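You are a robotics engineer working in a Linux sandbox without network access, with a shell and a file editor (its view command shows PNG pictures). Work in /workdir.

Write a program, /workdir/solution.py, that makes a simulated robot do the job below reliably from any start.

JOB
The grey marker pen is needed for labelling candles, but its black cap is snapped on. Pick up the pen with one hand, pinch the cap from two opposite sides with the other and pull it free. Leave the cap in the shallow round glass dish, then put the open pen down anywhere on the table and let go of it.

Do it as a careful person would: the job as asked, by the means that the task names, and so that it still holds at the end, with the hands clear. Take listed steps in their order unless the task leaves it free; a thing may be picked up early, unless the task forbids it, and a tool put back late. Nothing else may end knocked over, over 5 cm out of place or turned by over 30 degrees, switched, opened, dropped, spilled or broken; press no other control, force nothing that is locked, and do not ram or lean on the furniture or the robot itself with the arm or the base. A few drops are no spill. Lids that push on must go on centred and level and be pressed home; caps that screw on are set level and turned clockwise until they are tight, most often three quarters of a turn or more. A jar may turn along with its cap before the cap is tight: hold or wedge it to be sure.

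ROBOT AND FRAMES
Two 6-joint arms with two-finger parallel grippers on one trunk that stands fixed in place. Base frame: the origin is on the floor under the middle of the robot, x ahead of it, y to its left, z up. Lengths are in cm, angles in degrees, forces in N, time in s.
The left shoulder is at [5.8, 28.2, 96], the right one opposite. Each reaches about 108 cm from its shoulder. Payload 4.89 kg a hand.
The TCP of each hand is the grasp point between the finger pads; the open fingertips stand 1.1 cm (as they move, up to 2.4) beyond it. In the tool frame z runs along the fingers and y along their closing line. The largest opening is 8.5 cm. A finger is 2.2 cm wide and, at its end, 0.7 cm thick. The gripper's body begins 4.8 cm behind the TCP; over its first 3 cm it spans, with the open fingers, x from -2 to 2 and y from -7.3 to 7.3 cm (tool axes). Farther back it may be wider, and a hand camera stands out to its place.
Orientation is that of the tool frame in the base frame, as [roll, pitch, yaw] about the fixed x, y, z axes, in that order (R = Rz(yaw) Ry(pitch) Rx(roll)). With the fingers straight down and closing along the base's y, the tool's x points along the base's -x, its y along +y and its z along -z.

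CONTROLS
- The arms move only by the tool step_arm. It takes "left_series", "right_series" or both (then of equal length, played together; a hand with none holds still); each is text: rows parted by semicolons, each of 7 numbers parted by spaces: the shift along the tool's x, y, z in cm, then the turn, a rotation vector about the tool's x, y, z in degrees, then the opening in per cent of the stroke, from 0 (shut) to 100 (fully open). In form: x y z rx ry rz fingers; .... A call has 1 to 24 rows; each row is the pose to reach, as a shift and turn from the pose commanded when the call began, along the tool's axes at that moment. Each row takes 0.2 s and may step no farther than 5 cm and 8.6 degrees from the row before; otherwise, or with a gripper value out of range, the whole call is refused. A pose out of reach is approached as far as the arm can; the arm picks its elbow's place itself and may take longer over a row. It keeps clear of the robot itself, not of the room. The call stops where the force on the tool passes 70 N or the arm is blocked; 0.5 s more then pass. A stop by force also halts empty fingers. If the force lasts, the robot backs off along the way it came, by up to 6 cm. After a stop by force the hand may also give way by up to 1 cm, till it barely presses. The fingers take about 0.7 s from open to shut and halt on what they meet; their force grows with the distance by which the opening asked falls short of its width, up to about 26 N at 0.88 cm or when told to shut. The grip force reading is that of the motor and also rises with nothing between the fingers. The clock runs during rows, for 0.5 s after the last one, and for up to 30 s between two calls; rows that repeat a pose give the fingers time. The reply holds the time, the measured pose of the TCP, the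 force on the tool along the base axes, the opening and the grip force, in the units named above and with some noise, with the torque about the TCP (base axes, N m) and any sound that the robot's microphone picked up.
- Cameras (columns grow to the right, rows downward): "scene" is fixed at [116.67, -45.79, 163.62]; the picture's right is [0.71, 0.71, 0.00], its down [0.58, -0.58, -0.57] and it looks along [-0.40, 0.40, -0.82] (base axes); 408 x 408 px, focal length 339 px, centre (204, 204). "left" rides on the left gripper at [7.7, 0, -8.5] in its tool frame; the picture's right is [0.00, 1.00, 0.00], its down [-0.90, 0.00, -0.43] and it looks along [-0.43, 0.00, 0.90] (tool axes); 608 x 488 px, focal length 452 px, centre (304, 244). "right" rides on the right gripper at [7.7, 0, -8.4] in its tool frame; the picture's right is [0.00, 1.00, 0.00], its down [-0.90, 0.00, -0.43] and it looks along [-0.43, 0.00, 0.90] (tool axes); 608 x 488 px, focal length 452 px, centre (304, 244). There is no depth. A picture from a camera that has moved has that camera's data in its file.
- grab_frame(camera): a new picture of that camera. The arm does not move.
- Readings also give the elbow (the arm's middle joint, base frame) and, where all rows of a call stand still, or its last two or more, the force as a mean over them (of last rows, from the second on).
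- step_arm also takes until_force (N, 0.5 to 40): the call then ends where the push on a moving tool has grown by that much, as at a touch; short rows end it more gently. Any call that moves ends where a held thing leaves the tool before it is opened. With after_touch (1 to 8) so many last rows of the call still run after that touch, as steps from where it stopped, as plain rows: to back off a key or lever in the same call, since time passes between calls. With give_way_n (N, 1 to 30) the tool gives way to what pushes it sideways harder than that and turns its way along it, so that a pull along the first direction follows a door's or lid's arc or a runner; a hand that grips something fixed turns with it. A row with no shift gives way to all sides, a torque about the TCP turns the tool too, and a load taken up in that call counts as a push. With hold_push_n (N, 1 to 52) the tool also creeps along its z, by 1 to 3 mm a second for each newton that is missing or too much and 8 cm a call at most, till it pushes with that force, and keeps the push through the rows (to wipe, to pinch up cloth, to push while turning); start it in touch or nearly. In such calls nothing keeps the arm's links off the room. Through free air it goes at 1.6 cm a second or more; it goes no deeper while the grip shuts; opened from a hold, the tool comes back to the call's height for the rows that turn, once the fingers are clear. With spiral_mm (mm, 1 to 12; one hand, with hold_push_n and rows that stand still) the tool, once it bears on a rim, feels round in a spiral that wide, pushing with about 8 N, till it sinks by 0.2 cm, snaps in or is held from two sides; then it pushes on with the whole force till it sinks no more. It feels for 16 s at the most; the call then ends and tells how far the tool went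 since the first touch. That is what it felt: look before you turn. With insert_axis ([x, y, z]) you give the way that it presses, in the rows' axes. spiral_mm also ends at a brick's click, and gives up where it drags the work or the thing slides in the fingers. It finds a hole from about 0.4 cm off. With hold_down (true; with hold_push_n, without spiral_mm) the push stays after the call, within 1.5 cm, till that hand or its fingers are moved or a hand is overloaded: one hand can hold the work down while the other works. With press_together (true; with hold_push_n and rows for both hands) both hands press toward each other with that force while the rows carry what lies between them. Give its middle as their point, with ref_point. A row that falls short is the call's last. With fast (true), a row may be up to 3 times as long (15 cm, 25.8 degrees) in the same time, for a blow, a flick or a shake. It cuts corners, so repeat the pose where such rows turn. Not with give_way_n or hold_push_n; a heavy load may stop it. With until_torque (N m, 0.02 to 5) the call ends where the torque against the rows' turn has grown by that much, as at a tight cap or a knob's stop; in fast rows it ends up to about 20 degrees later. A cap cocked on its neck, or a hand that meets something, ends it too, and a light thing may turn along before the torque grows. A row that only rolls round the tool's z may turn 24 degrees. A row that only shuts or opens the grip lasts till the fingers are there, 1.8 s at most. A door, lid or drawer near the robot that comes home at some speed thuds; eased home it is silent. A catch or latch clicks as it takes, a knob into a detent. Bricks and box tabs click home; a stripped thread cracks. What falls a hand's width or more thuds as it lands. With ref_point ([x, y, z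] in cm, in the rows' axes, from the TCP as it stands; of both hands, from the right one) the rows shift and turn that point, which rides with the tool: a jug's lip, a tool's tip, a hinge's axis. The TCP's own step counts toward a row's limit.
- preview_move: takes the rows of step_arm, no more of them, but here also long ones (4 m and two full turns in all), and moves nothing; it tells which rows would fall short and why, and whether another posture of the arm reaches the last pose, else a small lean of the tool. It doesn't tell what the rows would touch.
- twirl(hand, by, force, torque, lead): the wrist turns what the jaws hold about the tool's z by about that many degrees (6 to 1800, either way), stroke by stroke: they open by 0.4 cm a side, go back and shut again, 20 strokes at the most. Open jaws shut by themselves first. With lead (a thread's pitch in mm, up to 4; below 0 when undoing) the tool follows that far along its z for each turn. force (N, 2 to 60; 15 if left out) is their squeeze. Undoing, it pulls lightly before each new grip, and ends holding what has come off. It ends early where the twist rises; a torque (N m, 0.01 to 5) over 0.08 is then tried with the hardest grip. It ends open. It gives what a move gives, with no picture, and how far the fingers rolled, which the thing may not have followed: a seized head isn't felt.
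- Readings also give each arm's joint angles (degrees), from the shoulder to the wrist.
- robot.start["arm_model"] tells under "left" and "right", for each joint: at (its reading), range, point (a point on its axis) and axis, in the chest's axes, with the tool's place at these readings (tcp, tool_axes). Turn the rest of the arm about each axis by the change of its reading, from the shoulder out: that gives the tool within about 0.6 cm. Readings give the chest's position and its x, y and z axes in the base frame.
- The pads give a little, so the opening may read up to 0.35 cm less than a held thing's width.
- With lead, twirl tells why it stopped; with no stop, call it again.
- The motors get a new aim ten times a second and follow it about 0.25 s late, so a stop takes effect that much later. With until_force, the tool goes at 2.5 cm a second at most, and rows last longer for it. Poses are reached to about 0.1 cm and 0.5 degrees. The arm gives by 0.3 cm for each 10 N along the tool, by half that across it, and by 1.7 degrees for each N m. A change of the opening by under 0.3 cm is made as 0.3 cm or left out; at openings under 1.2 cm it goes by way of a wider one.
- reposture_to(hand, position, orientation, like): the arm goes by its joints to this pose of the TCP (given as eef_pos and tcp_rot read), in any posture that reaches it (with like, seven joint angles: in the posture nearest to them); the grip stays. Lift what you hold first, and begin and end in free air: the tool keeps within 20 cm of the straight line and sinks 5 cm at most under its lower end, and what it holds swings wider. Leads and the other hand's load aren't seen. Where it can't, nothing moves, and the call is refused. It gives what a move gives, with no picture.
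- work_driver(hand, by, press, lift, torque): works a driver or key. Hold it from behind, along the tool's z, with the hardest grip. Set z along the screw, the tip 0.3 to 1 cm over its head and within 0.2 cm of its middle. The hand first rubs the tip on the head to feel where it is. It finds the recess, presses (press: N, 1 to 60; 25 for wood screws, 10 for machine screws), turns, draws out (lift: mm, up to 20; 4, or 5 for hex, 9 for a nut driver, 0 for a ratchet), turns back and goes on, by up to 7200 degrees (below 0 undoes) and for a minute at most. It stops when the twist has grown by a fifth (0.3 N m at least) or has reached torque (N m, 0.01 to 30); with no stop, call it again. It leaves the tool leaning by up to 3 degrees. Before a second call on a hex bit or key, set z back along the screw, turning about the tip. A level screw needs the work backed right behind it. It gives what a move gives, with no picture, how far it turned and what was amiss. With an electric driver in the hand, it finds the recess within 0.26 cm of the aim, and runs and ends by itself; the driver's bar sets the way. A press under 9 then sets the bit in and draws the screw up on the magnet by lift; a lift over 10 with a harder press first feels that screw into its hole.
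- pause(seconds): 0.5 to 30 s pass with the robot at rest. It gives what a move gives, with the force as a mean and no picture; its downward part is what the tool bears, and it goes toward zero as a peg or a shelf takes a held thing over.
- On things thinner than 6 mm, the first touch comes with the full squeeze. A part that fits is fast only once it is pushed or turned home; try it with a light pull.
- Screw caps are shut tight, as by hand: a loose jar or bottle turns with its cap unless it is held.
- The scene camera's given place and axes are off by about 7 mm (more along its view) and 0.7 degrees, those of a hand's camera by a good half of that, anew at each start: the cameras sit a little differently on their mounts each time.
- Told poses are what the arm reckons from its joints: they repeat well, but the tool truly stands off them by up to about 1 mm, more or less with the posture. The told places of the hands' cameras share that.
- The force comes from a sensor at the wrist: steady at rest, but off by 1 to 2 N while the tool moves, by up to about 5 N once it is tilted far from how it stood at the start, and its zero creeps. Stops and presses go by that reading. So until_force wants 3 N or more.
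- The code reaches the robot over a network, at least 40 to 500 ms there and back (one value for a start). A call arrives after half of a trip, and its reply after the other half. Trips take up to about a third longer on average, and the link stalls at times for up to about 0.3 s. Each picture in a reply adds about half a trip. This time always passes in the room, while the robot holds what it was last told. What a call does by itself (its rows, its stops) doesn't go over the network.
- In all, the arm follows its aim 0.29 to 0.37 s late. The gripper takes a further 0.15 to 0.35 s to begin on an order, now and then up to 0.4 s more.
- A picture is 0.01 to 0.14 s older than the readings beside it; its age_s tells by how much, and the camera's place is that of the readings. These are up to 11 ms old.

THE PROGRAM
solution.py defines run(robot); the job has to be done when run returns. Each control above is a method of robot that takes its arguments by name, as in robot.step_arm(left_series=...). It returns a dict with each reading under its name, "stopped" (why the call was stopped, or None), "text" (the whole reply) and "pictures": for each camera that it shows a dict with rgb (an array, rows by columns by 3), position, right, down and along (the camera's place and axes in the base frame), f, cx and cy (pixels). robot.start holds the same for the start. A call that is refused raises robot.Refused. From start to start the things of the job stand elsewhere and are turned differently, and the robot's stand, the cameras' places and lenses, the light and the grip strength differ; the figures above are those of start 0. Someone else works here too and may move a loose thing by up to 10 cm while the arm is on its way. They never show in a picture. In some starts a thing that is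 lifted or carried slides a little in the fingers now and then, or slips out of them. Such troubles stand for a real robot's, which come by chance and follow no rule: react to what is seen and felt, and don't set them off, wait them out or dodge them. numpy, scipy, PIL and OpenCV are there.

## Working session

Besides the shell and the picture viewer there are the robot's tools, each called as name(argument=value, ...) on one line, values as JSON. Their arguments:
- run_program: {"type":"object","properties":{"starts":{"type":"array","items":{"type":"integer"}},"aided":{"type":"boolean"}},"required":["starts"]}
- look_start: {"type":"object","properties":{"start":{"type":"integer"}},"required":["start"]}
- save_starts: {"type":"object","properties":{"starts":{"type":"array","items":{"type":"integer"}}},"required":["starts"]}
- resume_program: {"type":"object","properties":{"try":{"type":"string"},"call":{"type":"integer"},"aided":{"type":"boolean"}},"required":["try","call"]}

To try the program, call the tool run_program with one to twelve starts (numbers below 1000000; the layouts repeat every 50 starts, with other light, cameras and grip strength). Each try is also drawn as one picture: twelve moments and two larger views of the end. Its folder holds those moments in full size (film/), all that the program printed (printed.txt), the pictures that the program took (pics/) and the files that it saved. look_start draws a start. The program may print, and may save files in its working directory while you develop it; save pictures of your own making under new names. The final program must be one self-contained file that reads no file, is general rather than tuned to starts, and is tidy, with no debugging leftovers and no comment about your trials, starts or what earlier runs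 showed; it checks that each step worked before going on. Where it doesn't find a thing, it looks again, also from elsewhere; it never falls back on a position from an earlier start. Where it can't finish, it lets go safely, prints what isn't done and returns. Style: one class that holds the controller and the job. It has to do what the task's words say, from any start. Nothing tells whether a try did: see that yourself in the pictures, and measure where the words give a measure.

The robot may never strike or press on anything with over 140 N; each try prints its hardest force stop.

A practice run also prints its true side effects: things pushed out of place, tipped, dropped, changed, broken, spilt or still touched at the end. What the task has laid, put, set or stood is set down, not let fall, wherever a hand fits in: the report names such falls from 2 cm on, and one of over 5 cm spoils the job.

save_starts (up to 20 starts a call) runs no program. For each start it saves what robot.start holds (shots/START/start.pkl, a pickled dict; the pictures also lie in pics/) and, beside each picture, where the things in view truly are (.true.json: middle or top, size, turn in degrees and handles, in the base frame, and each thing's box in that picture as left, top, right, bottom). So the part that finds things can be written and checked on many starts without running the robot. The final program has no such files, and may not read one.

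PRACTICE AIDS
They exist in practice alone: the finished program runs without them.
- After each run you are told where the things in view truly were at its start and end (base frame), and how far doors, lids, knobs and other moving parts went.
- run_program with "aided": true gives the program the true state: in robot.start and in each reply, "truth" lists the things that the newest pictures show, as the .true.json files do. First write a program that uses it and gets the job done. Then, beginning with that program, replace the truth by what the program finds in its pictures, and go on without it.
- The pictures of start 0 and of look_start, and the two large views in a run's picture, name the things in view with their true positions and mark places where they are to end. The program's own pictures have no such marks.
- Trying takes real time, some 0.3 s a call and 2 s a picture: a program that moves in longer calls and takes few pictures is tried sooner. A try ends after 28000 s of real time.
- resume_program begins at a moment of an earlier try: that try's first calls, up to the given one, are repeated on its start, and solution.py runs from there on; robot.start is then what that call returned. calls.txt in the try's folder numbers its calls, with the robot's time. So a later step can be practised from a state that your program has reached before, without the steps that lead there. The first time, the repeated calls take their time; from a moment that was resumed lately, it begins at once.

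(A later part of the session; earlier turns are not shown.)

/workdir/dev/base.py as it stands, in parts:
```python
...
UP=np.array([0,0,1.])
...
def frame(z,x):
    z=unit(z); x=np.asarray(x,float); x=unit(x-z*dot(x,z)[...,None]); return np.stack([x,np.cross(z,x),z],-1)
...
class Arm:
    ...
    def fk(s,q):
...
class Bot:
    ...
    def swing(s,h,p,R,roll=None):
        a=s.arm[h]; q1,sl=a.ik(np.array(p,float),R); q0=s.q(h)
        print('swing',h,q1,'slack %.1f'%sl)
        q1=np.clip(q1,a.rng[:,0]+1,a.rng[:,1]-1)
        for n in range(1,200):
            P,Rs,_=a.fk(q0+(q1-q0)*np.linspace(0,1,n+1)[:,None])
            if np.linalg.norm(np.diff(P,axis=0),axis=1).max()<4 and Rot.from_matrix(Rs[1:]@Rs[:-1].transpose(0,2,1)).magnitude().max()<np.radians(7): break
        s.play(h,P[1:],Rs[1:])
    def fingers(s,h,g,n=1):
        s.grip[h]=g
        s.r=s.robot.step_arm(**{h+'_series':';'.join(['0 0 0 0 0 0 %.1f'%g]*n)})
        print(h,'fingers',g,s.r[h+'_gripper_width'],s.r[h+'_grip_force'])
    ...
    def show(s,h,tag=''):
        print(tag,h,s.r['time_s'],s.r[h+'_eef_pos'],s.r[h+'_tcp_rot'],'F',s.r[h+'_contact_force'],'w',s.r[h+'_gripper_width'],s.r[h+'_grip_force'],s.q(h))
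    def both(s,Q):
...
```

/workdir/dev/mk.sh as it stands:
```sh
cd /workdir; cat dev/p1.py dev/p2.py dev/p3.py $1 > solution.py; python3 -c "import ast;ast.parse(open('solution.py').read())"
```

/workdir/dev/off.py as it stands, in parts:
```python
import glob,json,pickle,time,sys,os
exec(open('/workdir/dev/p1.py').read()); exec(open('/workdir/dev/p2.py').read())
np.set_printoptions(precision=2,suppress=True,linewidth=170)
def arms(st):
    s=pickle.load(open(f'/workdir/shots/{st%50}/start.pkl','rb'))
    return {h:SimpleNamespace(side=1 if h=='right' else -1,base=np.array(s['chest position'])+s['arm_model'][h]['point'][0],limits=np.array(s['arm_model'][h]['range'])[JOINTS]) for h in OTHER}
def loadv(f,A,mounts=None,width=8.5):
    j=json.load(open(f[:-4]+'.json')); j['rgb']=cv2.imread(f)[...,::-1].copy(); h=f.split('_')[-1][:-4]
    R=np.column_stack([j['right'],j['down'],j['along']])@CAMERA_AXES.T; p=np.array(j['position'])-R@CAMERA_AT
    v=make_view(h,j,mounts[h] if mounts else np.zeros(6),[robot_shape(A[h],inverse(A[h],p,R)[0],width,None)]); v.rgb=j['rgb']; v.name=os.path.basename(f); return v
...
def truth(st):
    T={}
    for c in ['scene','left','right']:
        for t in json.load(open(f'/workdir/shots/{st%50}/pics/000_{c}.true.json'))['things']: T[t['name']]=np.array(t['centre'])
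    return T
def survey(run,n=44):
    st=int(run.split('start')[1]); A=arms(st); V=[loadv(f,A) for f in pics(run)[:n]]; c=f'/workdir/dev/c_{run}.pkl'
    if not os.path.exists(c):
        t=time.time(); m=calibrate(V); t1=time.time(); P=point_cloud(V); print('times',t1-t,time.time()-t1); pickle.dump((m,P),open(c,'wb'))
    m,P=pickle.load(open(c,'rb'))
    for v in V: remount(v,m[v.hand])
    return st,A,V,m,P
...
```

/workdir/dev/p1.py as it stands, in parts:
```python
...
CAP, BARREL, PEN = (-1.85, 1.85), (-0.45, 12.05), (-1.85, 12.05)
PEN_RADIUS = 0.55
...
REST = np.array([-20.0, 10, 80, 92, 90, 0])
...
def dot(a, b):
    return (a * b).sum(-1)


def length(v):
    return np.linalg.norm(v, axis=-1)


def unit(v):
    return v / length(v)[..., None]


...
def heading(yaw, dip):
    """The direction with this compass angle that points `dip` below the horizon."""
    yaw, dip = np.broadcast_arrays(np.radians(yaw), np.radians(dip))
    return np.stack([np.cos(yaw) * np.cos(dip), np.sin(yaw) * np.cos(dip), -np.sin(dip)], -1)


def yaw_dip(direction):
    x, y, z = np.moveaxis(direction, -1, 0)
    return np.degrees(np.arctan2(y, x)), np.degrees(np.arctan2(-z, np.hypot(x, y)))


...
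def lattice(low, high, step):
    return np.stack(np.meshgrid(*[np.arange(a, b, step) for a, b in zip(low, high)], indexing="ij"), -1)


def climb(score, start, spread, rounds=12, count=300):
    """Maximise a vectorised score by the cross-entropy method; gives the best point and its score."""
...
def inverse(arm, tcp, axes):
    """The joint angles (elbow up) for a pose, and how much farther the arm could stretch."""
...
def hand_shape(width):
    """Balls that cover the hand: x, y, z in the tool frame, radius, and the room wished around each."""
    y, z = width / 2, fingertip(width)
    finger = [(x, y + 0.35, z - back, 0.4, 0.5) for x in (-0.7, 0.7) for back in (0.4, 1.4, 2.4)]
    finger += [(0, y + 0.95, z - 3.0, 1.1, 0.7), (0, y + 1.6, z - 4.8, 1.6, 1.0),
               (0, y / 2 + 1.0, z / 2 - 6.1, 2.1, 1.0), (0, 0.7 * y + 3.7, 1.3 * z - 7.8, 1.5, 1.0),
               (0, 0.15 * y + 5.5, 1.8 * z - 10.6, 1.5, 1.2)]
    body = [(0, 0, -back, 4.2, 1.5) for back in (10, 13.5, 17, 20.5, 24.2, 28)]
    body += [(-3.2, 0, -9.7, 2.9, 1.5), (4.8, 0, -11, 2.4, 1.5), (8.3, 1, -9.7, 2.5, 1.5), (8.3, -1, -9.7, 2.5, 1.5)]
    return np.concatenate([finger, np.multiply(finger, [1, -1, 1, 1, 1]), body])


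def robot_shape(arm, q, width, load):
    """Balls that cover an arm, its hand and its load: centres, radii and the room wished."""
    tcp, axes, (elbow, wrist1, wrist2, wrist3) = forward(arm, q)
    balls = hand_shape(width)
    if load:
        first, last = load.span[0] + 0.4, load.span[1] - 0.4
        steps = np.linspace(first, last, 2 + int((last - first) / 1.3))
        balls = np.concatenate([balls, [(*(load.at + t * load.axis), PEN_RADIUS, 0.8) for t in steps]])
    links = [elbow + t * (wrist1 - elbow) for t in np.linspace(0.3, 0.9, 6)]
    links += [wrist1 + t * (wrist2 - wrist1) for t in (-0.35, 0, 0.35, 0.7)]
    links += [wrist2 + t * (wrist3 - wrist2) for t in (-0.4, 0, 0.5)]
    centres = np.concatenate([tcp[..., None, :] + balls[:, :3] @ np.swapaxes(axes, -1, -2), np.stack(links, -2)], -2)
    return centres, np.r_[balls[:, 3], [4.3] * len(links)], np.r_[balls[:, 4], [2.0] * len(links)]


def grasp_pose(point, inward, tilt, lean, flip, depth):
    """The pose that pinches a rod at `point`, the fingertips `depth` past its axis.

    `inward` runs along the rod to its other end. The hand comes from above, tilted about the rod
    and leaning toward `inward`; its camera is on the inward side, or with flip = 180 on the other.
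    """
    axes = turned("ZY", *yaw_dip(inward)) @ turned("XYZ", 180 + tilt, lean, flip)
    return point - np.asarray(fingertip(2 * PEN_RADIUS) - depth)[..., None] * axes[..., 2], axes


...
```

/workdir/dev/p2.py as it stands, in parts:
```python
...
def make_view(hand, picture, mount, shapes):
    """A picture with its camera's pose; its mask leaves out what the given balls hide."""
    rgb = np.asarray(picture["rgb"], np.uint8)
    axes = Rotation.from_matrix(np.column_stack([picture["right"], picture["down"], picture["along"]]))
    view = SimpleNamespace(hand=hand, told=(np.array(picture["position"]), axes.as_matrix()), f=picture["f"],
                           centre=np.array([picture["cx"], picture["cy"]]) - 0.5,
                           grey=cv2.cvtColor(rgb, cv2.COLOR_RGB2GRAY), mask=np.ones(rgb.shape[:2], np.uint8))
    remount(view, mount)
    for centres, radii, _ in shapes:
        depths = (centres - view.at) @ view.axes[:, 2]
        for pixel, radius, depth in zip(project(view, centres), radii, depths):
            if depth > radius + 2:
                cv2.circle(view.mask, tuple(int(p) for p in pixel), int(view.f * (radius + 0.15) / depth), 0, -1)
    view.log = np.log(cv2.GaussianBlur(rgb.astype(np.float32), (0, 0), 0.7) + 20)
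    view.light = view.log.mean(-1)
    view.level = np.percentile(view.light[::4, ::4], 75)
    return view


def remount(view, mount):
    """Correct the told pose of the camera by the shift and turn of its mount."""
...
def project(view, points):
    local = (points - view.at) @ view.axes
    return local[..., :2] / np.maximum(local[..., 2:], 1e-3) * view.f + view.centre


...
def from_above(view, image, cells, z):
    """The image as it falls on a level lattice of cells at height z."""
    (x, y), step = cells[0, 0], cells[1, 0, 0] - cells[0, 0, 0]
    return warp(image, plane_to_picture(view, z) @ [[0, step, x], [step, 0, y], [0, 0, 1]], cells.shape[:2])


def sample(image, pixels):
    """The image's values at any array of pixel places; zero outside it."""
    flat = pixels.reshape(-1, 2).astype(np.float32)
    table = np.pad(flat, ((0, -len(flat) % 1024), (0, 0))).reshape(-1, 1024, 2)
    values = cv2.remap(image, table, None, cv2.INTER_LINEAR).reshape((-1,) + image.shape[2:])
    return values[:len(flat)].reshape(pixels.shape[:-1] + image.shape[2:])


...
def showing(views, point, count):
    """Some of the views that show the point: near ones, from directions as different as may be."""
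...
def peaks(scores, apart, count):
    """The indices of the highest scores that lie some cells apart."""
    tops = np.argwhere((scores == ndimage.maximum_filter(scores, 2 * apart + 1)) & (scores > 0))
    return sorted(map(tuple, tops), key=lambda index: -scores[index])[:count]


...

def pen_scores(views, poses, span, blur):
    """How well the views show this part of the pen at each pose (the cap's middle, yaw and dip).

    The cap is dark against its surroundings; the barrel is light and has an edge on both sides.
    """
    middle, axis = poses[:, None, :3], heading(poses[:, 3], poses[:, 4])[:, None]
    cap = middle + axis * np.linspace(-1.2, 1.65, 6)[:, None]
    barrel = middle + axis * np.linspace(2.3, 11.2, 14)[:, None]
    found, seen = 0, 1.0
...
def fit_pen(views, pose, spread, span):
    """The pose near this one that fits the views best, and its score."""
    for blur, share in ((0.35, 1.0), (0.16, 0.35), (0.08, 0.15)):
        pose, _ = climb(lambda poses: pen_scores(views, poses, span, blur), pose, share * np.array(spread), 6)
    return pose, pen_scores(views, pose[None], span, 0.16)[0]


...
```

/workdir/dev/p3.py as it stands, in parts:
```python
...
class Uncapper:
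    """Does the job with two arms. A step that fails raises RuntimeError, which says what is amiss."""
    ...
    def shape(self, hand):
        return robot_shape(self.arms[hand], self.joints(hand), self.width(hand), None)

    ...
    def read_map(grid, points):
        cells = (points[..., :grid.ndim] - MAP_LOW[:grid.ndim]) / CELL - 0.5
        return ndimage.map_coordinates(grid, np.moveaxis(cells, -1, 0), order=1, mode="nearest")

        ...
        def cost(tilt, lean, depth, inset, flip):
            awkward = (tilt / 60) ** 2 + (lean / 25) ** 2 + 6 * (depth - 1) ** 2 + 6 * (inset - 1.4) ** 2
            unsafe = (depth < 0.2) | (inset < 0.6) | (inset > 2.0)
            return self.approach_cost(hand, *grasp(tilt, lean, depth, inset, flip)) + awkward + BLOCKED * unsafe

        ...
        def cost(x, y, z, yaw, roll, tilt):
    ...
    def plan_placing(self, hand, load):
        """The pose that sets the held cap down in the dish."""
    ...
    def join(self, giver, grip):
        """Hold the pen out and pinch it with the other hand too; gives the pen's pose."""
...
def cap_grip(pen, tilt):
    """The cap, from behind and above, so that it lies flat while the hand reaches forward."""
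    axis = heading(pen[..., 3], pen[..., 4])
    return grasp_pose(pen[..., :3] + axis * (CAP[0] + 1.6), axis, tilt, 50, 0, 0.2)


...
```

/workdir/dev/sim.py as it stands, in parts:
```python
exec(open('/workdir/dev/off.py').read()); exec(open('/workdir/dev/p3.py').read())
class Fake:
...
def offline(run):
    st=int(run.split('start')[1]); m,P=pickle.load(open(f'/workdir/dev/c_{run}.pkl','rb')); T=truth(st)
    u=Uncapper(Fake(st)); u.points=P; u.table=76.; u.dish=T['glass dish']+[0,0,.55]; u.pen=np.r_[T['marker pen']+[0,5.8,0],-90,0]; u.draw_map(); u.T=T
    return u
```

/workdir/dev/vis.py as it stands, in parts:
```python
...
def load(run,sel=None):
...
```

View /tmp/m.png

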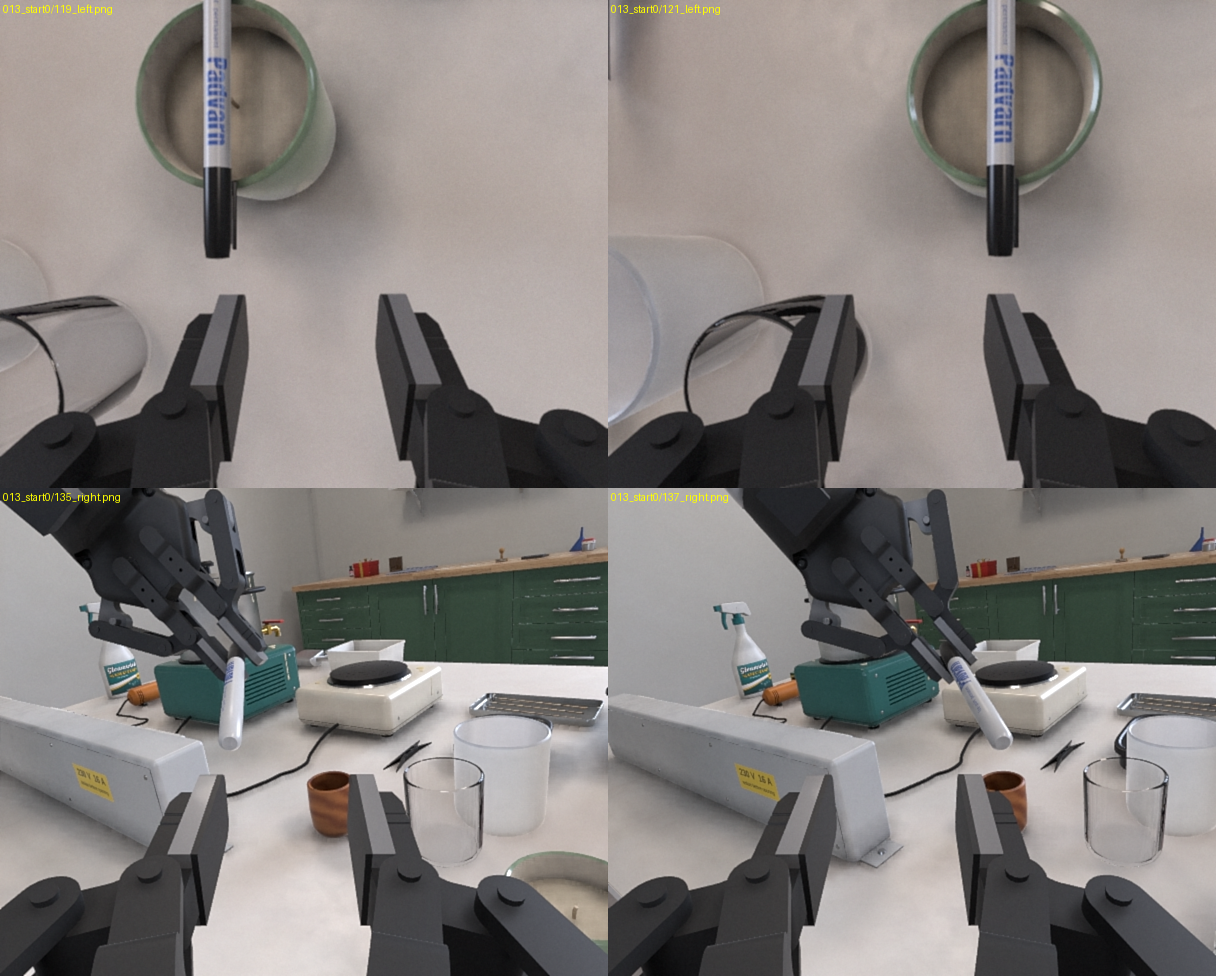

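View /tmp/m2.png

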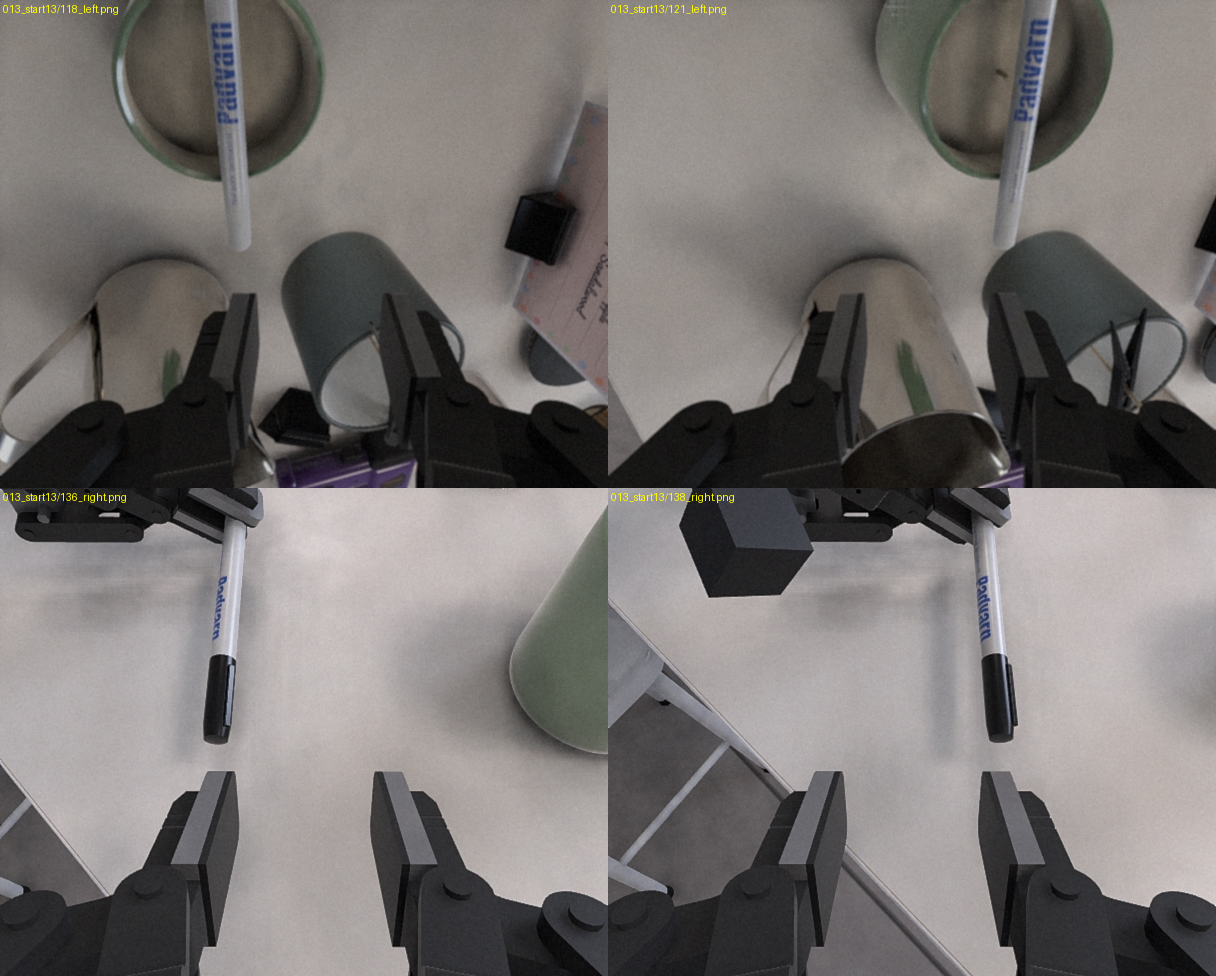

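```bash
cd /workdir; cat > /tmp/a1.py <<'E'
exec(open('dev/off.py').read())
rows=[]
for run,names,pose in [('013_start0',['119_left','121_left'],[96.9,13,85,-90,0]),('013_start0',['135_right','137_right'],None),('013_start13',['118_left','121_left'],[91.9,8,85,-90,0]),('013_start13',['136_right','138_right'],[78.4,13.6,79.1,44.5,0.5])]:
    A=arms(int(run.split('start')[1])); m=pickle.load(open(f'runs/{run}/survey.pkl','rb'))[0]
    if pose is None:
        c=np.array([91.1,27.4,99.6]); p=np.array([87,23.3,98.9]); pose=np.r_[c,yaw_dip(p-c)]
    pose=np.array(pose,float); V=[loadv(f'runs/{run}/pics/{n}.png',A,m,3.6) for n in names]
    print(run,pose,[pen_scores(V,pose[None],PEN,b)[0] for b in (.35,.16,.08)],fit_pen(V,pose,(.3,.3,.3,2,2),PEN))
    for v in V:
        ax=heading(*pose[3:]); t=np.arange(-3.5,14,1/30); s=np.arange(-1.5,1.5,1/30)
        c=pose[:3]+ax*t[:,None]; side=unit(np.cross(ax,c-v.at)); px=project(v,c[None]+side[None]*s[:,None,None])
        rgb=sample(v.rgb,px)[...,::-1]; L=sample(v.log,px); ch=L[...,2]-L[...,0]; ch=np.clip((ch-np.median(ch))*700+100,0,255).astype(np.uint8)
        im=np.hstack([rgb,np.repeat(ch[...,None],3,2)])
        for y in (45-16.5,45+16.5): im[int(y),::12]=(0,0,255)
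        rows.append(im)
cv2.imwrite('/tmp/m.png',np.vstack(rows))
E
python3 /tmp/a1.py
```

```text
013_start0 [ 96.9  13.   85.  -90.    0. ] [np.float64(0.8517858260268466), np.float64(0.7557978498826334), np.float64(0.7214301398041052)] (array([ 96.91,  12.91,  84.97, -89.82,   0.53]), np.float64(0.7513847667209352))
013_start0 [  91.1    27.4    99.6  -135.      6.88] [np.float64(0.3424708422492532), np.float64(0.3032025168923771), np.float64(0.26396967382992015)] (array([  92.85,   29.18,   99.88, -134.1 ,    3.45]), np.float64(0.6042463639203239))
013_start13 [ 91.9   8.   85.  -90.    0. ] [np.float64(0.5845224362211867), np.float64(0.5620956420898438), np.float64(0.4685113757563094)] (array([ 92.  ,   7.96,  85.04, -89.99,   0.44]), np.float64(0.6272641287909614))
013_start13 [78.4 13.6 79.1 44.5  0.5] [np.float64(0.7947472965016085), np.float64(0.7225993661319509), np.float64(0.6665390239042395)] (array([78.44, 13.64, 79.1 , 44.23,  1.13]), np.float64(0.7186482373405906))
```

View /tmp/m.png

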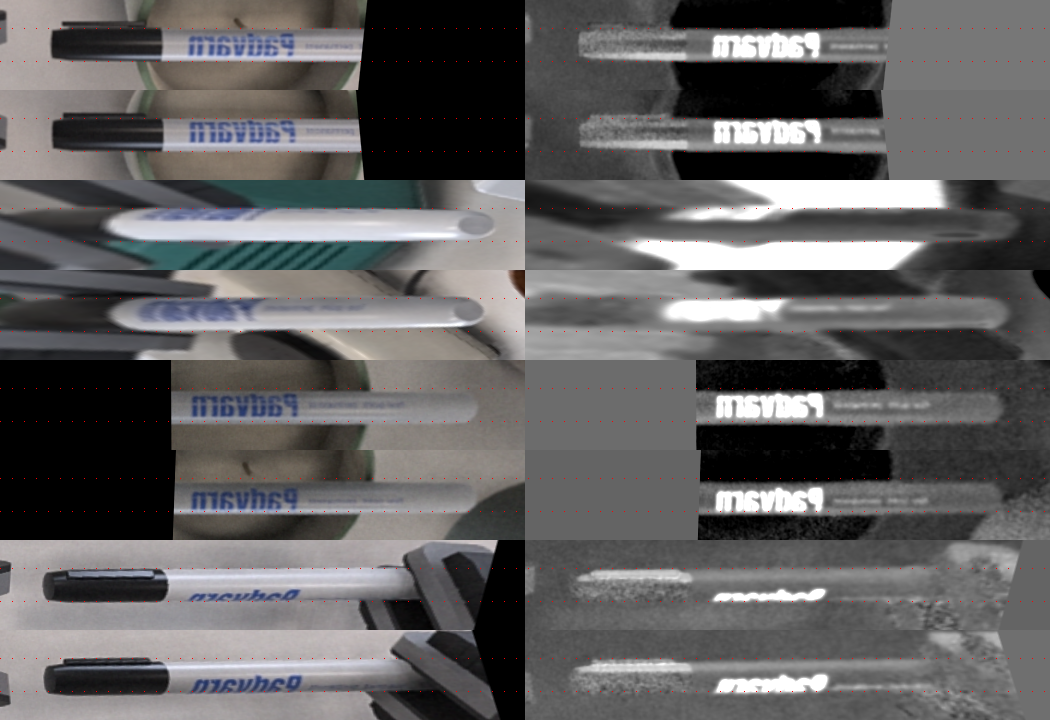

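```bash
cd /workdir; cat > /tmp/s.py <<'E'
import re
def run(robot):
    b=Bot(robot); b.both({'left':np.array([-15,0,70,70,90,0.])})
    b.both({'right':np.array([35,55,72,160,90,168.])})
    p,R,J=b.arm['right'].fk(b.q('right')); print(p,R,J,b.q('right'))
    b.fingers('left',0); b.fingers('right',0)
    Rd=frame(-UP,np.array([-1,0,0.]))
    b.swing('left',J[1]+[0,0,22],Rd); b.show('left')
    p0,R0=b.pose('left')
    n=unit(J[2]-J[1]); e=np.cross(n,UP)
    def probe(xy,top,bottom):
        for _ in range(2):
            zs=np.linspace(top,bottom,22); P=[np.r_[xy[:2],p0[2]+8]]+[np.r_[xy[:2],z] for z in zs]
            P=[p0+[0,0,8]]+P
            r=robot.preview_move(left_series=';'.join('%.3f %.3f %.3f 0 0 0 0'%tuple(R0.T@(q-p0)) for q in P))
            t=r.get('left hand would fall short','')
            m=re.search(r'row (\d+): the arm would meet[^;]*; short by ([\d.]+) cm',t)
            if not m: return np.nan,t[:90]
            k=int(m.group(1))-1
            return P[k][2]+float(m.group(2)),t[:0]
    out=[]
    for a in (-14,-8,-4,0,3,6,10):
        row=[]
        for c in (-12,-9,-6,-3,0,3,6,10,13.4,17):
            z,t=probe(J[1]+a*e+c*n,J[1][2]+26,J[1][2]+2); row.append(z-2.44-J[1][2])
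        print(a,np.array(row),t)
    print('fingers',p,R[:,2])
    for back in (0,2,6,10,14,20):
        q=p-back*R[:,2]; z,t=probe(q,q[2]+18,q[2]); print(back,z-2.44-q[2],t)
E
cat dev/base.py /tmp/s.py > solution.py
```

```text
(no output)
```

run_program(starts=[8], aided=true)

```text
start 8: the program ran to its end; ended at 22 s after 81 calls; force stops 0; side effects: none; picture: runs/016_start8/film.png
truly, at the start (base frame, cm): marker pen middle [102.0, -2.8, 85.0], turned 0.0 degrees; glass dish middle [122.1, -25.0, 76.7], turned 1.0 degrees; round scale tare key middle [86.4, -32.7, 77.8], slid to -0.0 (shut 0.0, open 0.1); round scale power key middle [86.2, -41.2, 77.8], slid to -0.0 (shut 0.0, open 0.1)
truly, at the end (base frame, cm): marker pen middle [102.0, -2.8, 85.0], turned 0.0 degrees; glass dish middle [122.1, -25.0, 76.7], turned 1.0 degrees; marker cap middle [101.9, 3.0, 85.0], turned 0.0 degrees; candle middle [102.0, -2.0, 80.3], turned -90.0 degrees; wooden pot middle [111.1, 23.4, 79.0], turned -90.0 degrees; small clear jar middle [113.2, 11.2, 80.3], turned -90.0 degrees
truly, parts that move: round scale tare key slides from 0 (shut) to 1 (open) mm: -0 at the start, -0 to -0 on the way, -0 at the end; round scale power key slides from 0 (shut) to 1 (open) mm: -0 at the start, -0 to -0 on the way, -0 at the end
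[70.11 19.29 81.93] [[ 0.55  0.7   0.45]
 [ 0.64 -0.7   0.31]
 [ 0.53  0.12 -0.84]] [[ 34.48 -21.97 120.37]
 [ 60.1   -3.97  96.78]
 [ 52.39   6.99  96.78]
 [ 59.25  11.82 102.22]] [ 35.1  55.   72.  160.   90.3 167.9]
left fingers 0 0.0 14.6
right fingers 0 0.0 20.4
swing left [29.48 31.15 43.14 74.29 90.   29.48] slack 5.7
 left 14.6 [60.19, -3.97, 118.86] [-180.0, 0.5, -179.8] F [0.0, 0.8, -0.1] w 0.0 14.2 [29.5 31.1 43.2 74.7 90.3 29.8]
-14 [  nan   nan   nan 15.32 16.66 15.52 11.25  6.17   nan   nan] 
-8 [  nan   nan   nan   nan 12.29 11.15  7.32  2.     nan   nan] 
-4 [  nan   nan   nan   nan 10.1   9.4   6.37  2.95  3.25  1.7 ] 
0 [ nan  nan  nan  nan 8.76 7.42 4.53 4.39 5.67 4.09] 
3 [  nan   nan   nan   nan  6.57  5.53  3.99  9.3  10.    9.3 ] 
6 [  nan   nan   nan   nan   nan  3.59  5.23 11.05 11.99 11.15] 
10 [  nan   nan   nan   nan   nan   nan  0.16 10.25 11.69  8.86] 
fingers [70.11 19.29 81.93] [ 0.45  0.31 -0.84]
0 nan 
2 nan 
6 4.159999999999997 
10 6.531428571428577 
14 9.602857142857147 
20 9.202857142857141
```

```bash
cd /workdir; cat > /tmp/s.py <<'E'
import re
def run(robot):
    b=Bot(robot); b.both({'left':np.array([-25,0,70,70,90,0.])})
    b.both({'right':np.array([40,62,58,120,90,168.])})
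    p,R,J=b.arm['right'].fk(b.q('right')); print(p,J,b.q('right'))
    b.fingers('left',0); b.fingers('right',0)
    n=unit(J[2]-J[1]); e=np.cross(n,UP)
    Rd=frame(-UP,-n)
    b.swing('left',J[1]+[0,0,19],Rd); b.show('left')
    p0,R0=b.pose('left')
    def probe(xy,top,bottom):
        zs=np.linspace(top,bottom,23); P=[np.r_[xy[:2],p0[2]]]+[np.r_[xy[:2],z] for z in zs]
        r=robot.preview_move(left_series=';'.join('%.3f %.3f %.3f 0 0 0 0'%tuple(R0.T@(q-p0)) for q in P))
        t=r.get('left hand would fall short','')
        m=re.search(r'row (\d+): the arm would meet[^;]*; short by ([\d.]+) cm',t)
        if not m: return (np.nan if not t else -99),t[:150]
        k=int(m.group(1))-1
        return P[k][2]+float(m.group(2)),t[:0]
    for a in (-12,-9,-6,-3,0,2,4,6,8):
        row=[];T=''
        for c in (-9,-7,-5,-3,-1,1,3,5,7):
            z,t=probe(J[1]+a*e+c*n,J[1][2]+18,J[1][2]-2); row.append(z-2.44-J[1][2]); T=t or T
        print(a,np.array(row),T)
E
cat dev/base.py /tmp/s.py > solution.py
```

```text
(no output)
```

run_program(starts=[8], aided=true)

```text
start 8: the program ran to its end; ended at 23 s after 86 calls; force stops 0; side effects: none; picture: runs/017_start8/film.png
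truly, at the start (base frame, cm): marker pen middle [102.0, -2.8, 85.0], turned 0.0 degrees; glass dish middle [122.1, -25.0, 76.7], turned 1.0 degrees; round scale tare key middle [86.4, -32.7, 77.8], slid to -0.0 (shut 0.0, open 0.1); round scale power key middle [86.2, -41.2, 77.8], slid to -0.0 (shut 0.0, open 0.1)
truly, at the end (base frame, cm): marker pen middle [102.0, -2.8, 85.0], turned 0.0 degrees; glass dish middle [122.1, -25.0, 76.7], turned 1.0 degrees
truly, parts that move: round scale tare key slides from 0 (shut) to 1 (open) mm: -0 at the start, -0 to -0 on the way, -0 at the end; round scale power key slides from 0 (shut) to 1 (open) mm: -0 at the start, -0 to -0 on the way, -0 at the end
[59.85 20.63 72.12] [[ 34.77 -17.85 115.88]
 [ 60.8    4.    96.34]
 [ 52.19  14.26  96.34]
 [ 59.85  20.69  96.32]] [ 40.   62.1  57.8 119.8  90.1 168.2]
left fingers 0 0.0 14.6
right fingers 0 0.0 20.4
swing left [ 23.16  22.67  60.99  83.66  90.   153.16] slack 11.3
 left 15.0 [60.93, 4.02, 115.3] [-179.6, -0.1, -49.7] F [-0.2, 0.1, 0.2] w 0.0 14.8 [ 23.2  22.7  61.1  84.   90.3 153.5]
-12 [  nan  1.31  3.53 11.11 12.01 12.11 11.91 10.3   1.21] 
-9 [-2.32  4.84  7.68  9.39 10.41 10.41 10.2   8.79 -0.5 ] 
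-6 [-1.92  6.56  8.59  9.39  9.5   9.5   9.09  7.68  0.1 ] 
-3 [-2.02  5.86  8.18  9.09  9.19  9.19  8.59  7.17  3.73] 
0 [-3.54  2.01  6.16  7.27  7.57  7.57  7.17  6.06  4.34] 
2 [  nan -1.41  4.54  6.06  6.36  6.36  6.16  5.15  3.83] 
4 [  nan -3.74  2.82  4.54  5.25  5.25  5.15  4.24  2.22] 
6 [  nan   nan -1.21  2.72  3.63  3.63  3.53  2.22 -1.82] 
8 [  nan   nan -3.44 -1.11  0.2   0.41 -0.5  -1.62   nan]
```

```bash
cd /workdir; python3 - <<'E'
s=open('dev/p1.py').read()
old=s[s.index("    links = [elbow + t"):s.index("def grasp_pose")]
new='''    fore, across = unit(wrist1 - elbow), unit(wrist2 - wrist1)
    links = [(wrist1 - back * fore, 4.1) for back in (13, 17, 21, 25, 29)]
    links += [(wrist1 - back * fore - 0.5 * across, 6.1) for back in (-2.3, 2.1, 6.5)]
    links += [(wrist1 + out * across, 4.2) for out in (6, 9.5)]
    links += [(wrist2 + t * (wrist3 - wrist2), 4.2) for t in (-0.1, 0.3, 0.65)]
    centres, radii = zip(*links)
    centres = np.concatenate([tcp[..., None, :] + balls[:, :3] @ np.swapaxes(axes, -1, -2), np.stack(centres, -2)], -2)
    return centres, np.r_[balls[:, 3], radii], np.r_[balls[:, 4], [1.5] * len(links)]


'''
s=s.replace(old,new).replace("(10, 13.5, 17, 20.5, 24.2, 28)","(10, 13.5, 17, 20.5, 23.5, 26.2)")
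open('dev/p1.py','w').write(s)
E
for r in 013_start0 013_start13; do python3 -c "
import pickle
m,P,t,d,p=pickle.load(open('runs/$r/survey.pkl','rb')); pickle.dump((m,P.astype(float)),open('dev/c_$r.pkl','wb'))"; done
cat > /tmp/a2.py <<'E'
exec(open('dev/sim.py').read())
ch=Uncapper.cheapest
def cheapest(cost,starts,spread,what):
    for s in starts:
        c,sc=climb(lambda t:-cost(*t.T),s,spread,30,400); print('  ',what,c,'cost %.2f'%-sc)
    return c
Uncapper.cheapest=staticmethod(cheapest)
for run in ['013_start13','012_start10','012_start17','011_start12','011_start14','011_start15','011_start5','013_start0']:
    u=offline(run); print(run,u.pen,u.dish); u.swing('left',REST)
    tcp, axes = cap_grip(np.zeros(5), 0); load=SimpleNamespace(at=-tcp @ axes, axis=axes[0], span=CAP)
    tcp,axes=u.plan_placing('right',load); q,sl=inverse(u.arms['right'],tcp,axes)
    c,r,w=robot_shape(u.arms['right'],q,2.0,load); g=u.read_map(u.distances,c)-r
    print('   q',q,'slack',sl,'gaps',[(int(i),round(float(g[i]),1)) for i in np.argsort(g/w)[:6]],len(r))
E
python3 /tmp/a2.py
```

```text
013_start13 [ 92.   8.  85. -90.   0.] [105.   -24.9   77.25]
   set the cap in the dish [103.83 -25.84  78.19 -51.23  36.82  21.4 ] cost 9.12
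   set the cap in the dish [103.27 -24.14  78.8   39.96  -2.63 -20.47] cost 16.80
   q [ -3.43  70.01  59.   181.23  67.59 138.45] slack 10.573074808538536 gaps [(47, 0.0), (41, 0.0), (48, 0.3), (46, 0.5), (28, 0.8), (27, 1.3)] 49
012_start10 [ 92.   3.  85. -90.   0.] [105.   -29.9   77.25]
   set the cap in the dish [103.88 -29.05  77.68  44.23  13.94 -25.95] cost 7.12
   set the cap in the dish [103.88 -29.05  77.68  44.23  13.94 -25.95] cost 7.12
   q [ -4.57  67.81  54.42 161.51  74.37 122.18] slack 9.027067242036765 gaps [(41, 1.0), (31, 1.7), (30, 2.2), (28, 2.4), (18, 1.6), (35, 1.4)] 49
012_start17 [ 97.   8.  85. -90.   0.] [110.   -24.8   77.25]
   set the cap in the dish [109.57 -24.98  77.78  35.17  13.2  -28.04] cost 7.14
   set the cap in the dish [109.57 -24.98  77.78  35.17  13.2  -28.04] cost 7.14
   q [  0.41  78.63  32.49 154.14  84.08 131.87] slack 3.256369773108517 gaps [(41, 0.8), (31, 1.5), (28, 2.3), (30, 2.5), (18, 1.7), (29, 2.7)] 49
011_start12 [ 97.  13.  85. -90.   0.] [110.   -19.9   77.25]
   set the cap in the dish [109.4  -19.87  77.8   35.04  12.3  -28.93] cost 7.22
   set the cap in the dish [109.4  -19.87  77.8   35.04  12.3  -28.93] cost 7.22
   q [  3.88  80.59  29.16 154.19  86.6  134.17] slack 2.6271096533834566 gaps [(41, 0.8), (31, 1.4), (28, 2.1), (30, 2.4), (18, 1.7), (29, 3.0)] 49
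011_start14 [ 92.  13.  85. -90.   0.] [105.   -19.9   77.25]
   set the cap in the dish [104.64 -20.12  77.76  36.1   13.27 -27.29] cost 6.76
   set the cap in the dish [104.64 -20.12  77.76  36.1   13.27 -27.28] cost 6.76
   q [  3.55  71.27  48.17 162.19  85.28 134.01] slack 7.101627598062251 gaps [(41, 0.8), (31, 1.7), (28, 2.3), (30, 2.6), (18, 1.8), (29, 2.9)] 49
011_start15 [102.   8.  85. -90.   0.] [115.   -24.9   77.25]
   set the cap in the dish [113.64 -24.44  77.97  36.2    5.44 -28.95] cost 8.84
   set the cap in the dish [113.64 -24.44  77.97  36.19   5.44 -28.94] cost 8.84
   q [ -0.28  91.99   8.97 151.02  80.12 133.36] slack 0.25000008664339646 gaps [(28, 1.7), (41, 1.9), (31, 2.1), (22, 2.2), (19, 1.9), (30, 3.2)] 49
011_start5 [102.   3.  85. -90.   0.] [115.   -29.9   77.25]
   set the cap in the dish [113.95 -29.44  77.92  39.5    8.05 -29.46] cost 7.97
   set the cap in the dish [113.95 -29.44  77.92  39.5    8.05 -29.46] cost 7.97
   q [ -3.89  91.12   9.24 147.44  76.26 127.07] slack 0.26494240635842914 gaps [(28, 1.5), (31, 1.8), (41, 2.1), (22, 2.3), (19, 1.9), (30, 2.9)] 49
013_start0 [ 97.  13.  85. -90.   0.] [117.   -17.2   77.25]
   set the cap in the dish [113.32 -19.39  81.36 -35.53  16.78  59.76] cost 128.22
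   set the cap in the dish [113.19 -18.6   80.4   41.56   7.64 -48.61] cost 134.30
   q [  4.73  92.91   9.   160.35  87.98 118.02] slack 0.2517095580523403 gaps [(41, 0.0), (31, 0.0), (30, 0.4), (20, 0.6), (29, 1.1), (22, 1.1)] 49
```

```bash
cd /workdir; python3 - <<'E'
s=open('dev/p2.py').read()
i=s.index("def pen_scores")
new='''def pen_scores(views, middles, axes, span, blur):
    """How well the views show this part of the pen at each place of the cap's middle and each axis.

    The cap and the nib are dark; the barrel is light, has an outline and bears blue letters.
    """
    middles, axes = middles[:, None], axes[:, None]

    def along(first, last, count):
        return middles + axes * np.linspace(first, last, count)[:, None]

    found, seen = 0, 1.0
    for view in views:
        def read(image, points):
            pixels = project(view, points)
            return sample(image, pixels), sample(view.mask, pixels)

        def rise(image, points, offset):
            (outer, outer_clear), (inner, inner_clear) = read(image, points + offset), read(image, points - offset)
            return outer - inner, outer_clear * inner_clear

        def dark_border(points, offset):
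            step, clear = rise(view.light, points, offset)
            return np.tanh(step / 0.6), clear

        def outline(points, offset):
            step, clear = rise(view.tint, points, offset)
            runs = step.reshape(len(step), -1, 3, 3).mean(2)
            return np.repeat(np.tanh(length(runs) / 0.15), 3, 1), clear

        def end(t, outward, radius, bend):
            """Three points on the curved line where a part ends."""
            bulge = bend * radius * np.abs(slant) * lengthen * np.array([[0.87], [1], [0.87]])
            return along(t, t, 1) + side * radius * np.array([[-0.5], [0], [0.5]]) + axes * bulge, \\
                outward * axes * gap * lengthen

        sight = unit(along(np.mean(span), 0, 1) - view.at)
        side, slant = unit(np.cross(axes, sight)), dot(axes, sight)[..., None]
        gap = np.maximum(blur, 1.3 * length(along(np.mean(span), 0, 1) - view.at)[..., None] / view.f)
        lengthen = 1 / np.sqrt(1.01 - slant ** 2)
        cues = []
        if span == BARREL:
            cues += [dark_border(along(-0.1, 0.7, 3) + s * side * 0.15, s * side * (gap + 0.1)) for s in (1, -1)]
        else:
            cues += [dark_border(along(-1.2, 1.7, 6) + s * side * PEN_RADIUS, s * side * gap) for s in (1, -1)]
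            cues.append(dark_border(*end(CAP[0], -1, 0.42, -1)))
            cues.append(dark_border(*end(CAP[1], 1, PEN_RADIUS, 1 if span == CAP else -np.sign(slant))))
            tone, clear = read(view.light, along(-1.2, 1.5, 6))
            cues.append((np.clip((view.level - 0.6 - tone) / 0.4, -1, 1), clear))
        if span != CAP:
            for first, last in ((2.2, 6.6), (7.0, 11.2)):
                cues += [outline(along(first, last, 9) + s * side * 0.52, s * side * gap * 0.8) for s in (1, -1)]
            cues.append(outline(*end(BARREL[1], 1, 0.38, 1)))
            tone, clear = read(view.light, along(2.2, 11.2, 12))
            cues.append((np.clip((tone - view.level + 0.9) / 0.4, -1, 1), clear))
            letters = along(3.1, 6.1, 8)
            blue = np.array([read(view.blue, letters + side * d)[0] for d in (-0.35, 0, 0.35, -0.65 - gap, 0.65 + gap)])
            cues.append((1.5 * (blue[:3].max(0) - blue[3:].max(0)), read(view.light, letters)[1]))
        found += sum((value * clear).mean(1) for value, clear in cues)
        seen += sum(0.7 * clear.mean(1) + 0.3 for _, clear in cues)
    return found / seen


def fit_pen(views, pen, span, spread, oddness):
    """The pose near this one that fits the views best without being odd, and its score."""
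    def score(ends):
        middles, axes = ends[:, :3], unit(ends[:, 3:] - ends[:, :3])
        return pen_scores(views, middles, axes, span, blur) - oddness(middles, axes)

    ends = np.r_[pen[:3], pen[:3] + span[1] * heading(*pen[3:])]
    for blur, share in ((0.35, 1.0), (0.17, 0.45), (0.09, 0.2)):
        ends, _ = climb(score, ends, np.full(6, share * spread), 8)
    axis = unit(ends[3:] - ends[:3])
    return np.r_[ends[:3], yaw_dip(axis)], pen_scores(views, ends[None, :3], axis[None], span, 0.17)[0]


def unlevel(_, axes):
    """What counts against a pose for a thing at rest."""
    return 0.08 * np.tanh(np.abs(axes[:, 2]) / 0.15)


def find_part(views, low, high, heights, span):
    """The pose and score of a part of the pen that lies within a rectangle and these heights."""
    cells, yaws = lattice(low, high, 0.25), np.arange(0, 180, 15)
    patch, kernels = lattice((-3, -3), (3.1, 3.1), 0.25), []
    for yaw in yaws:
        along, aside = np.abs(patch @ heading(yaw, 0)[:2]), np.abs(patch @ heading(yaw + 90, 0)[:2])
        inside = (along < 1.6) & (aside < 0.4)
        around = (along < 2.9) & (aside < 1.4) & ((aside > 0.85) | (along > 2.2))
        kernels.append(inside / inside.sum() - around / around.sum())
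    if span == BARREL:
        marks, offset, least = [view.blue * view.mask for view in views], 4.6, 0.1
    else:
        marks = [np.clip((view.level - 0.45 - view.light) / 0.5, 0, 1).astype(np.float32) * view.mask for view in views]
        offset, least = 0, 0.3
    fits, scores = [(None, 0.0)], []
    for z in heights:
        count = np.sum([from_above(view, view.mask, cells, z) for view in views], 0)
        mark = sum(from_above(view, mark, cells, z) for view, mark in zip(views, marks)) / np.maximum(count, 2)
        scores.append([cv2.filter2D(mark.astype(np.float32), -1, kernel) for kernel in kernels])
    scores = np.array(scores)
    for index in peaks(scores.max((0, 1)) - least, 6, 6):
        level, turn = np.unravel_index(scores[..., index[0], index[1]].argmax(), scores.shape[:2])
        spot = np.r_[cells[index], heights[level]]
        near = showing(views, spot, 8)
        if len(near) >= 2:
            turns = yaws[turn] + np.r_[-12:13:3, 168:193:3]
            middles = spot - offset * heading(turns, 0)
            best = pen_scores(near, middles, heading(turns, 0), span, 0.35).argmax()
            fits.append(fit_pen(near, np.r_[middles[best], turns[best], 0], span, 0.4, unlevel))
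    return max(fits, key=lambda fit: fit[1])
'''
s=s[:i]+new
old=s[s.index("    view.log = "):s.index("    return view\n")]
s=s.replace(old,'''    log = np.log(cv2.GaussianBlur(rgb.astype(np.float32), (0, 0), 0.7) + 20)
    view.light = log.mean(-1)
    view.level = np.percentile(view.light[::4, ::4], 75)
    view.tint = 2.5 * log - 2 * view.light[..., None]
    blue = log[..., 2] - (log[..., 0] + log[..., 1]) / 2
    view.blue = np.clip((blue - np.median(blue[view.light >= view.level]) - 0.1) / 0.15, 0, 1)
''')
open('dev/p2.py','w').write(s)
E
cat > /tmp/a3.py <<'E'
exec(open('dev/off.py').read())
rng=np.random.default_rng(1)
for run,names,pose in [('013_start0',['119_left','121_left'],[96.9,13,85,-90,0]),('013_start0',['135_right','137_right'],None),('013_start13',['118_left','121_left'],[91.9,8,85,-90,0]),('013_start13',['136_right','138_right'],[78.4,13.6,79.1,44.5,0.5])]:
    A=arms(int(run.split('start')[1])); m=pickle.load(open(f'runs/{run}/survey.pkl','rb'))[0]
    if pose is None:
        c=np.array([91.1,27.4,99.6]); p=np.array([87,23.3,98.9]); pose=np.r_[c,yaw_dip(p-c)]
    pose=np.array(pose,float); V=[loadv(f'runs/{run}/pics/{n}.png',A,m,3.6) for n in names]
    print(run,pose,[round(pen_scores(V,pose[None,:3],heading(*pose[3:])[None],PEN,b)[0],2) for b in (.35,.17,.09)])
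    for k in range(6):
        t=time.time(); p0=pose+rng.normal(size=5)*[.5,.5,.5,3,7]; p,s=fit_pen(V,p0,PEN,.7,lambda m,a:0)
        print('   ',p0-pose,'->',p-pose,'%.2f'%s,'%.1fs'%(time.time()-t))
for run in ['013_start0','013_start13','012_start1','012_start8','012_start10','012_start17']:
    st,A,V,m,P=survey(run); t=time.time(); ff=fit_pen; L=[]
    def fit_pen(*a): r=ff(*a); L.append(round(float(r[1]),2)); return r
    p,s=find_part(V,(68,-50),(118,45),76+np.arange(.5,14,.6),PEN); fit_pen=ff
    print(run,p-np.r_[truth(st)['marker pen']+[-.05,5.8,0],-90,0],sorted(L),'%.1fs'%(time.time()-t))
E
python3 /tmp/a3.py
```

```text
013_start0 [ 96.9  13.   85.  -90.    0. ] [np.float64(0.88), np.float64(0.73), np.float64(0.66)]
    [ 0.17  0.41  0.17 -3.91  6.34] -> [ 0.02 -0.16 -0.02 -0.36  0.06] 0.79 0.3s
    [ 0.22 -0.27  0.29  1.09  2.06] -> [ 0.02 -0.14 -0.07 -0.45 -1.77] 0.79 0.3s
    [ 0.01  0.27 -0.37 -0.49 -3.37] -> [ 0.03 -0.14 -0.08 -0.55 -2.09] 0.79 0.3s
    [ 0.3   0.02 -0.15 -2.35 -1.8 ] -> [ 0.02 -0.14 -0.05 -0.43 -1.43] 0.79 0.3s
    [  0.    -0.14   0.65   3.02 -18.98] -> [ 0.02 -0.16 -0.04 -0.39 -0.05] 0.79 0.4s
    [-0.94 -0.09 -0.21  0.64  1.52] -> [ 0.02 -0.15 -0.08 -0.49 -1.74] 0.79 0.3s
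013_start0 [  91.1    27.4    99.6  -135.      6.88] [np.float64(0.48), np.float64(0.44), np.float64(0.41)]
    [ 1.06 -0.56 -0.19  6.13  4.53] -> [ 0.86  0.86  0.26 -0.39  0.88] 0.61 0.3s
    [ 0.33 -0.26 -0.82  0.5   0.76] -> [ 0.84  0.85  0.27 -0.36  0.83] 0.62 0.3s
    [-0.61 -0.34 -0.04 -2.83 -0.69] -> [-1.28  0.14  0.9   7.02  0.28] 0.63 0.3s
    [ 0.05  0.02 -0.25  1.78  6.24] -> [ 3.78  3.7  -0.73  1.74 -8.57] 0.61 0.3s
    [ 0.16 -0.41  0.37 -1.5   6.15] -> [ 0.83  0.84  0.27 -0.35  0.88] 0.62 0.3s
    [-0.54  0.46 -0.01 -3.75 -2.2 ] -> [-0.3  -0.05  0.41 -3.09 -5.29] 0.60 0.3s
013_start13 [ 91.9   8.   85.  -90.    0. ] [np.float64(0.74), np.float64(0.66), np.float64(0.59)]
    [ 0.03  0.14 -0.49 -3.32  1.4 ] -> [ 0.17 -0.19 -0.22 -0.49 -1.52] 0.80 0.4s
    [-0.23  0.12  0.38 -4.95  1.78] -> [ 0.2  -0.19 -0.27 -0.66 -1.77] 0.80 0.4s
    [ 0.61 -0.15 -0.41  2.26  1.77] -> [ 0.18 -0.19 -0.23 -0.53 -1.59] 0.80 0.4s
    [ 0.45 -0.17 -0.74 -0.33 -3.12] -> [ 0.11 -0.17 -0.13 -0.14 -1.14] 0.80 0.3s
    [ 0.39  0.1  -0.82 -3.59  6.19] -> [ 0.17 -0.19 -0.24 -0.53 -1.63] 0.80 0.4s
    [ 0.34 -0.32 -0.    1.34  3.28] -> [ 0.17 -0.19 -0.24 -0.53 -1.59] 0.80 0.4s
013_start13 [78.4 13.6 79.1 44.5  0.5] [np.float64(0.81), np.float64(0.81), np.float64(0.73)]
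    [ 0.44  0.13 -0.05 -0.78  7.39] -> [ 0.16  0.17 -0.05 -0.46  0.06] 0.80 0.4s
    [-1.13 -0.07  0.02 -4.28  2.33] -> [ 0.14  0.16 -0.17 -0.2  -0.63] 0.80 0.3s
    [-0.33  0.43 -0.06  2.01  8.53] -> [ 0.14  0.19 -0.16 -0.63 -0.46] 0.79 0.4s
    [ 0.19 -0.44 -0.76  5.26 -0.78] -> [ 0.13  0.15 -0.14 -0.23 -0.54] 0.80 0.4s
    [-0.34  0.07 -0.1   2.56  0.24] -> [ 0.12  0.13 -0.11 -0.21 -0.46] 0.80 0.3s
    [ 0.01 -0.36  0.23 -3.1   4.66] -> [ 0.14  0.16 -0.17 -0.18 -0.6 ] 0.80 0.3s
013_start0 [-0.21  0.02  0.05  0.77 -0.  ] [0.39, 0.41, 0.45, 0.45, 0.48, 0.69] 9.9s
013_start13 [-0.08 -0.06  0.14  0.48 -0.  ] [0.35, 0.43, 0.46, 0.46, 0.5, 0.77] 10.7s
012_start1 [ 0.04 -0.18 -0.04  0.48 -0.  ] [0.37, 0.38, 0.45, 0.46, 0.47, 0.79] 10.6s
012_start8 [-0.02  0.07  0.12  0.57  0.01] [0.39, 0.4, 0.47, 0.48, 0.49, 0.78] 10.6s
012_start10 [ 0.02 -0.03  0.18  0.54  0.03] [0.38, 0.46, 0.48, 0.49, 0.57, 0.75] 10.9s
012_start17 [-0.11  0.03  0.15  0.61  0.01] [0.38, 0.44, 0.45, 0.46, 0.49, 0.79] 10.2s
```

```bash
cd /workdir; tail -14 runs/013_start0/calls.txt | cut -c1-330; cat runs/013_start0/pics/135_right.json
```

```text
107 189.0 s step_arm
108 191.1 s step_arm
109 196.0 s step_arm
110 200.9 s step_arm
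111 202.6 s step_arm
112 202.8 s grab_frame
113 205.1 s step_arm
114 205.3 s grab_frame
115 207.2 s step_arm
116 209.4 s step_arm
117 212.3 s step_arm
118 214.1 s step_arm
119 215.5 s step_arm
120 215.7 s grab_frame
{"position": [71.79, 5.34, 104.68], "right": [0.634, -0.7617, -0.1335], "down": [-0.3462, -0.1253, -0.9297], "along": [0.6915, 0.6358, -0.3431], "f": 452.2, "cx": 304.0, "cy": 244.0, "age_s": 0.03}
```

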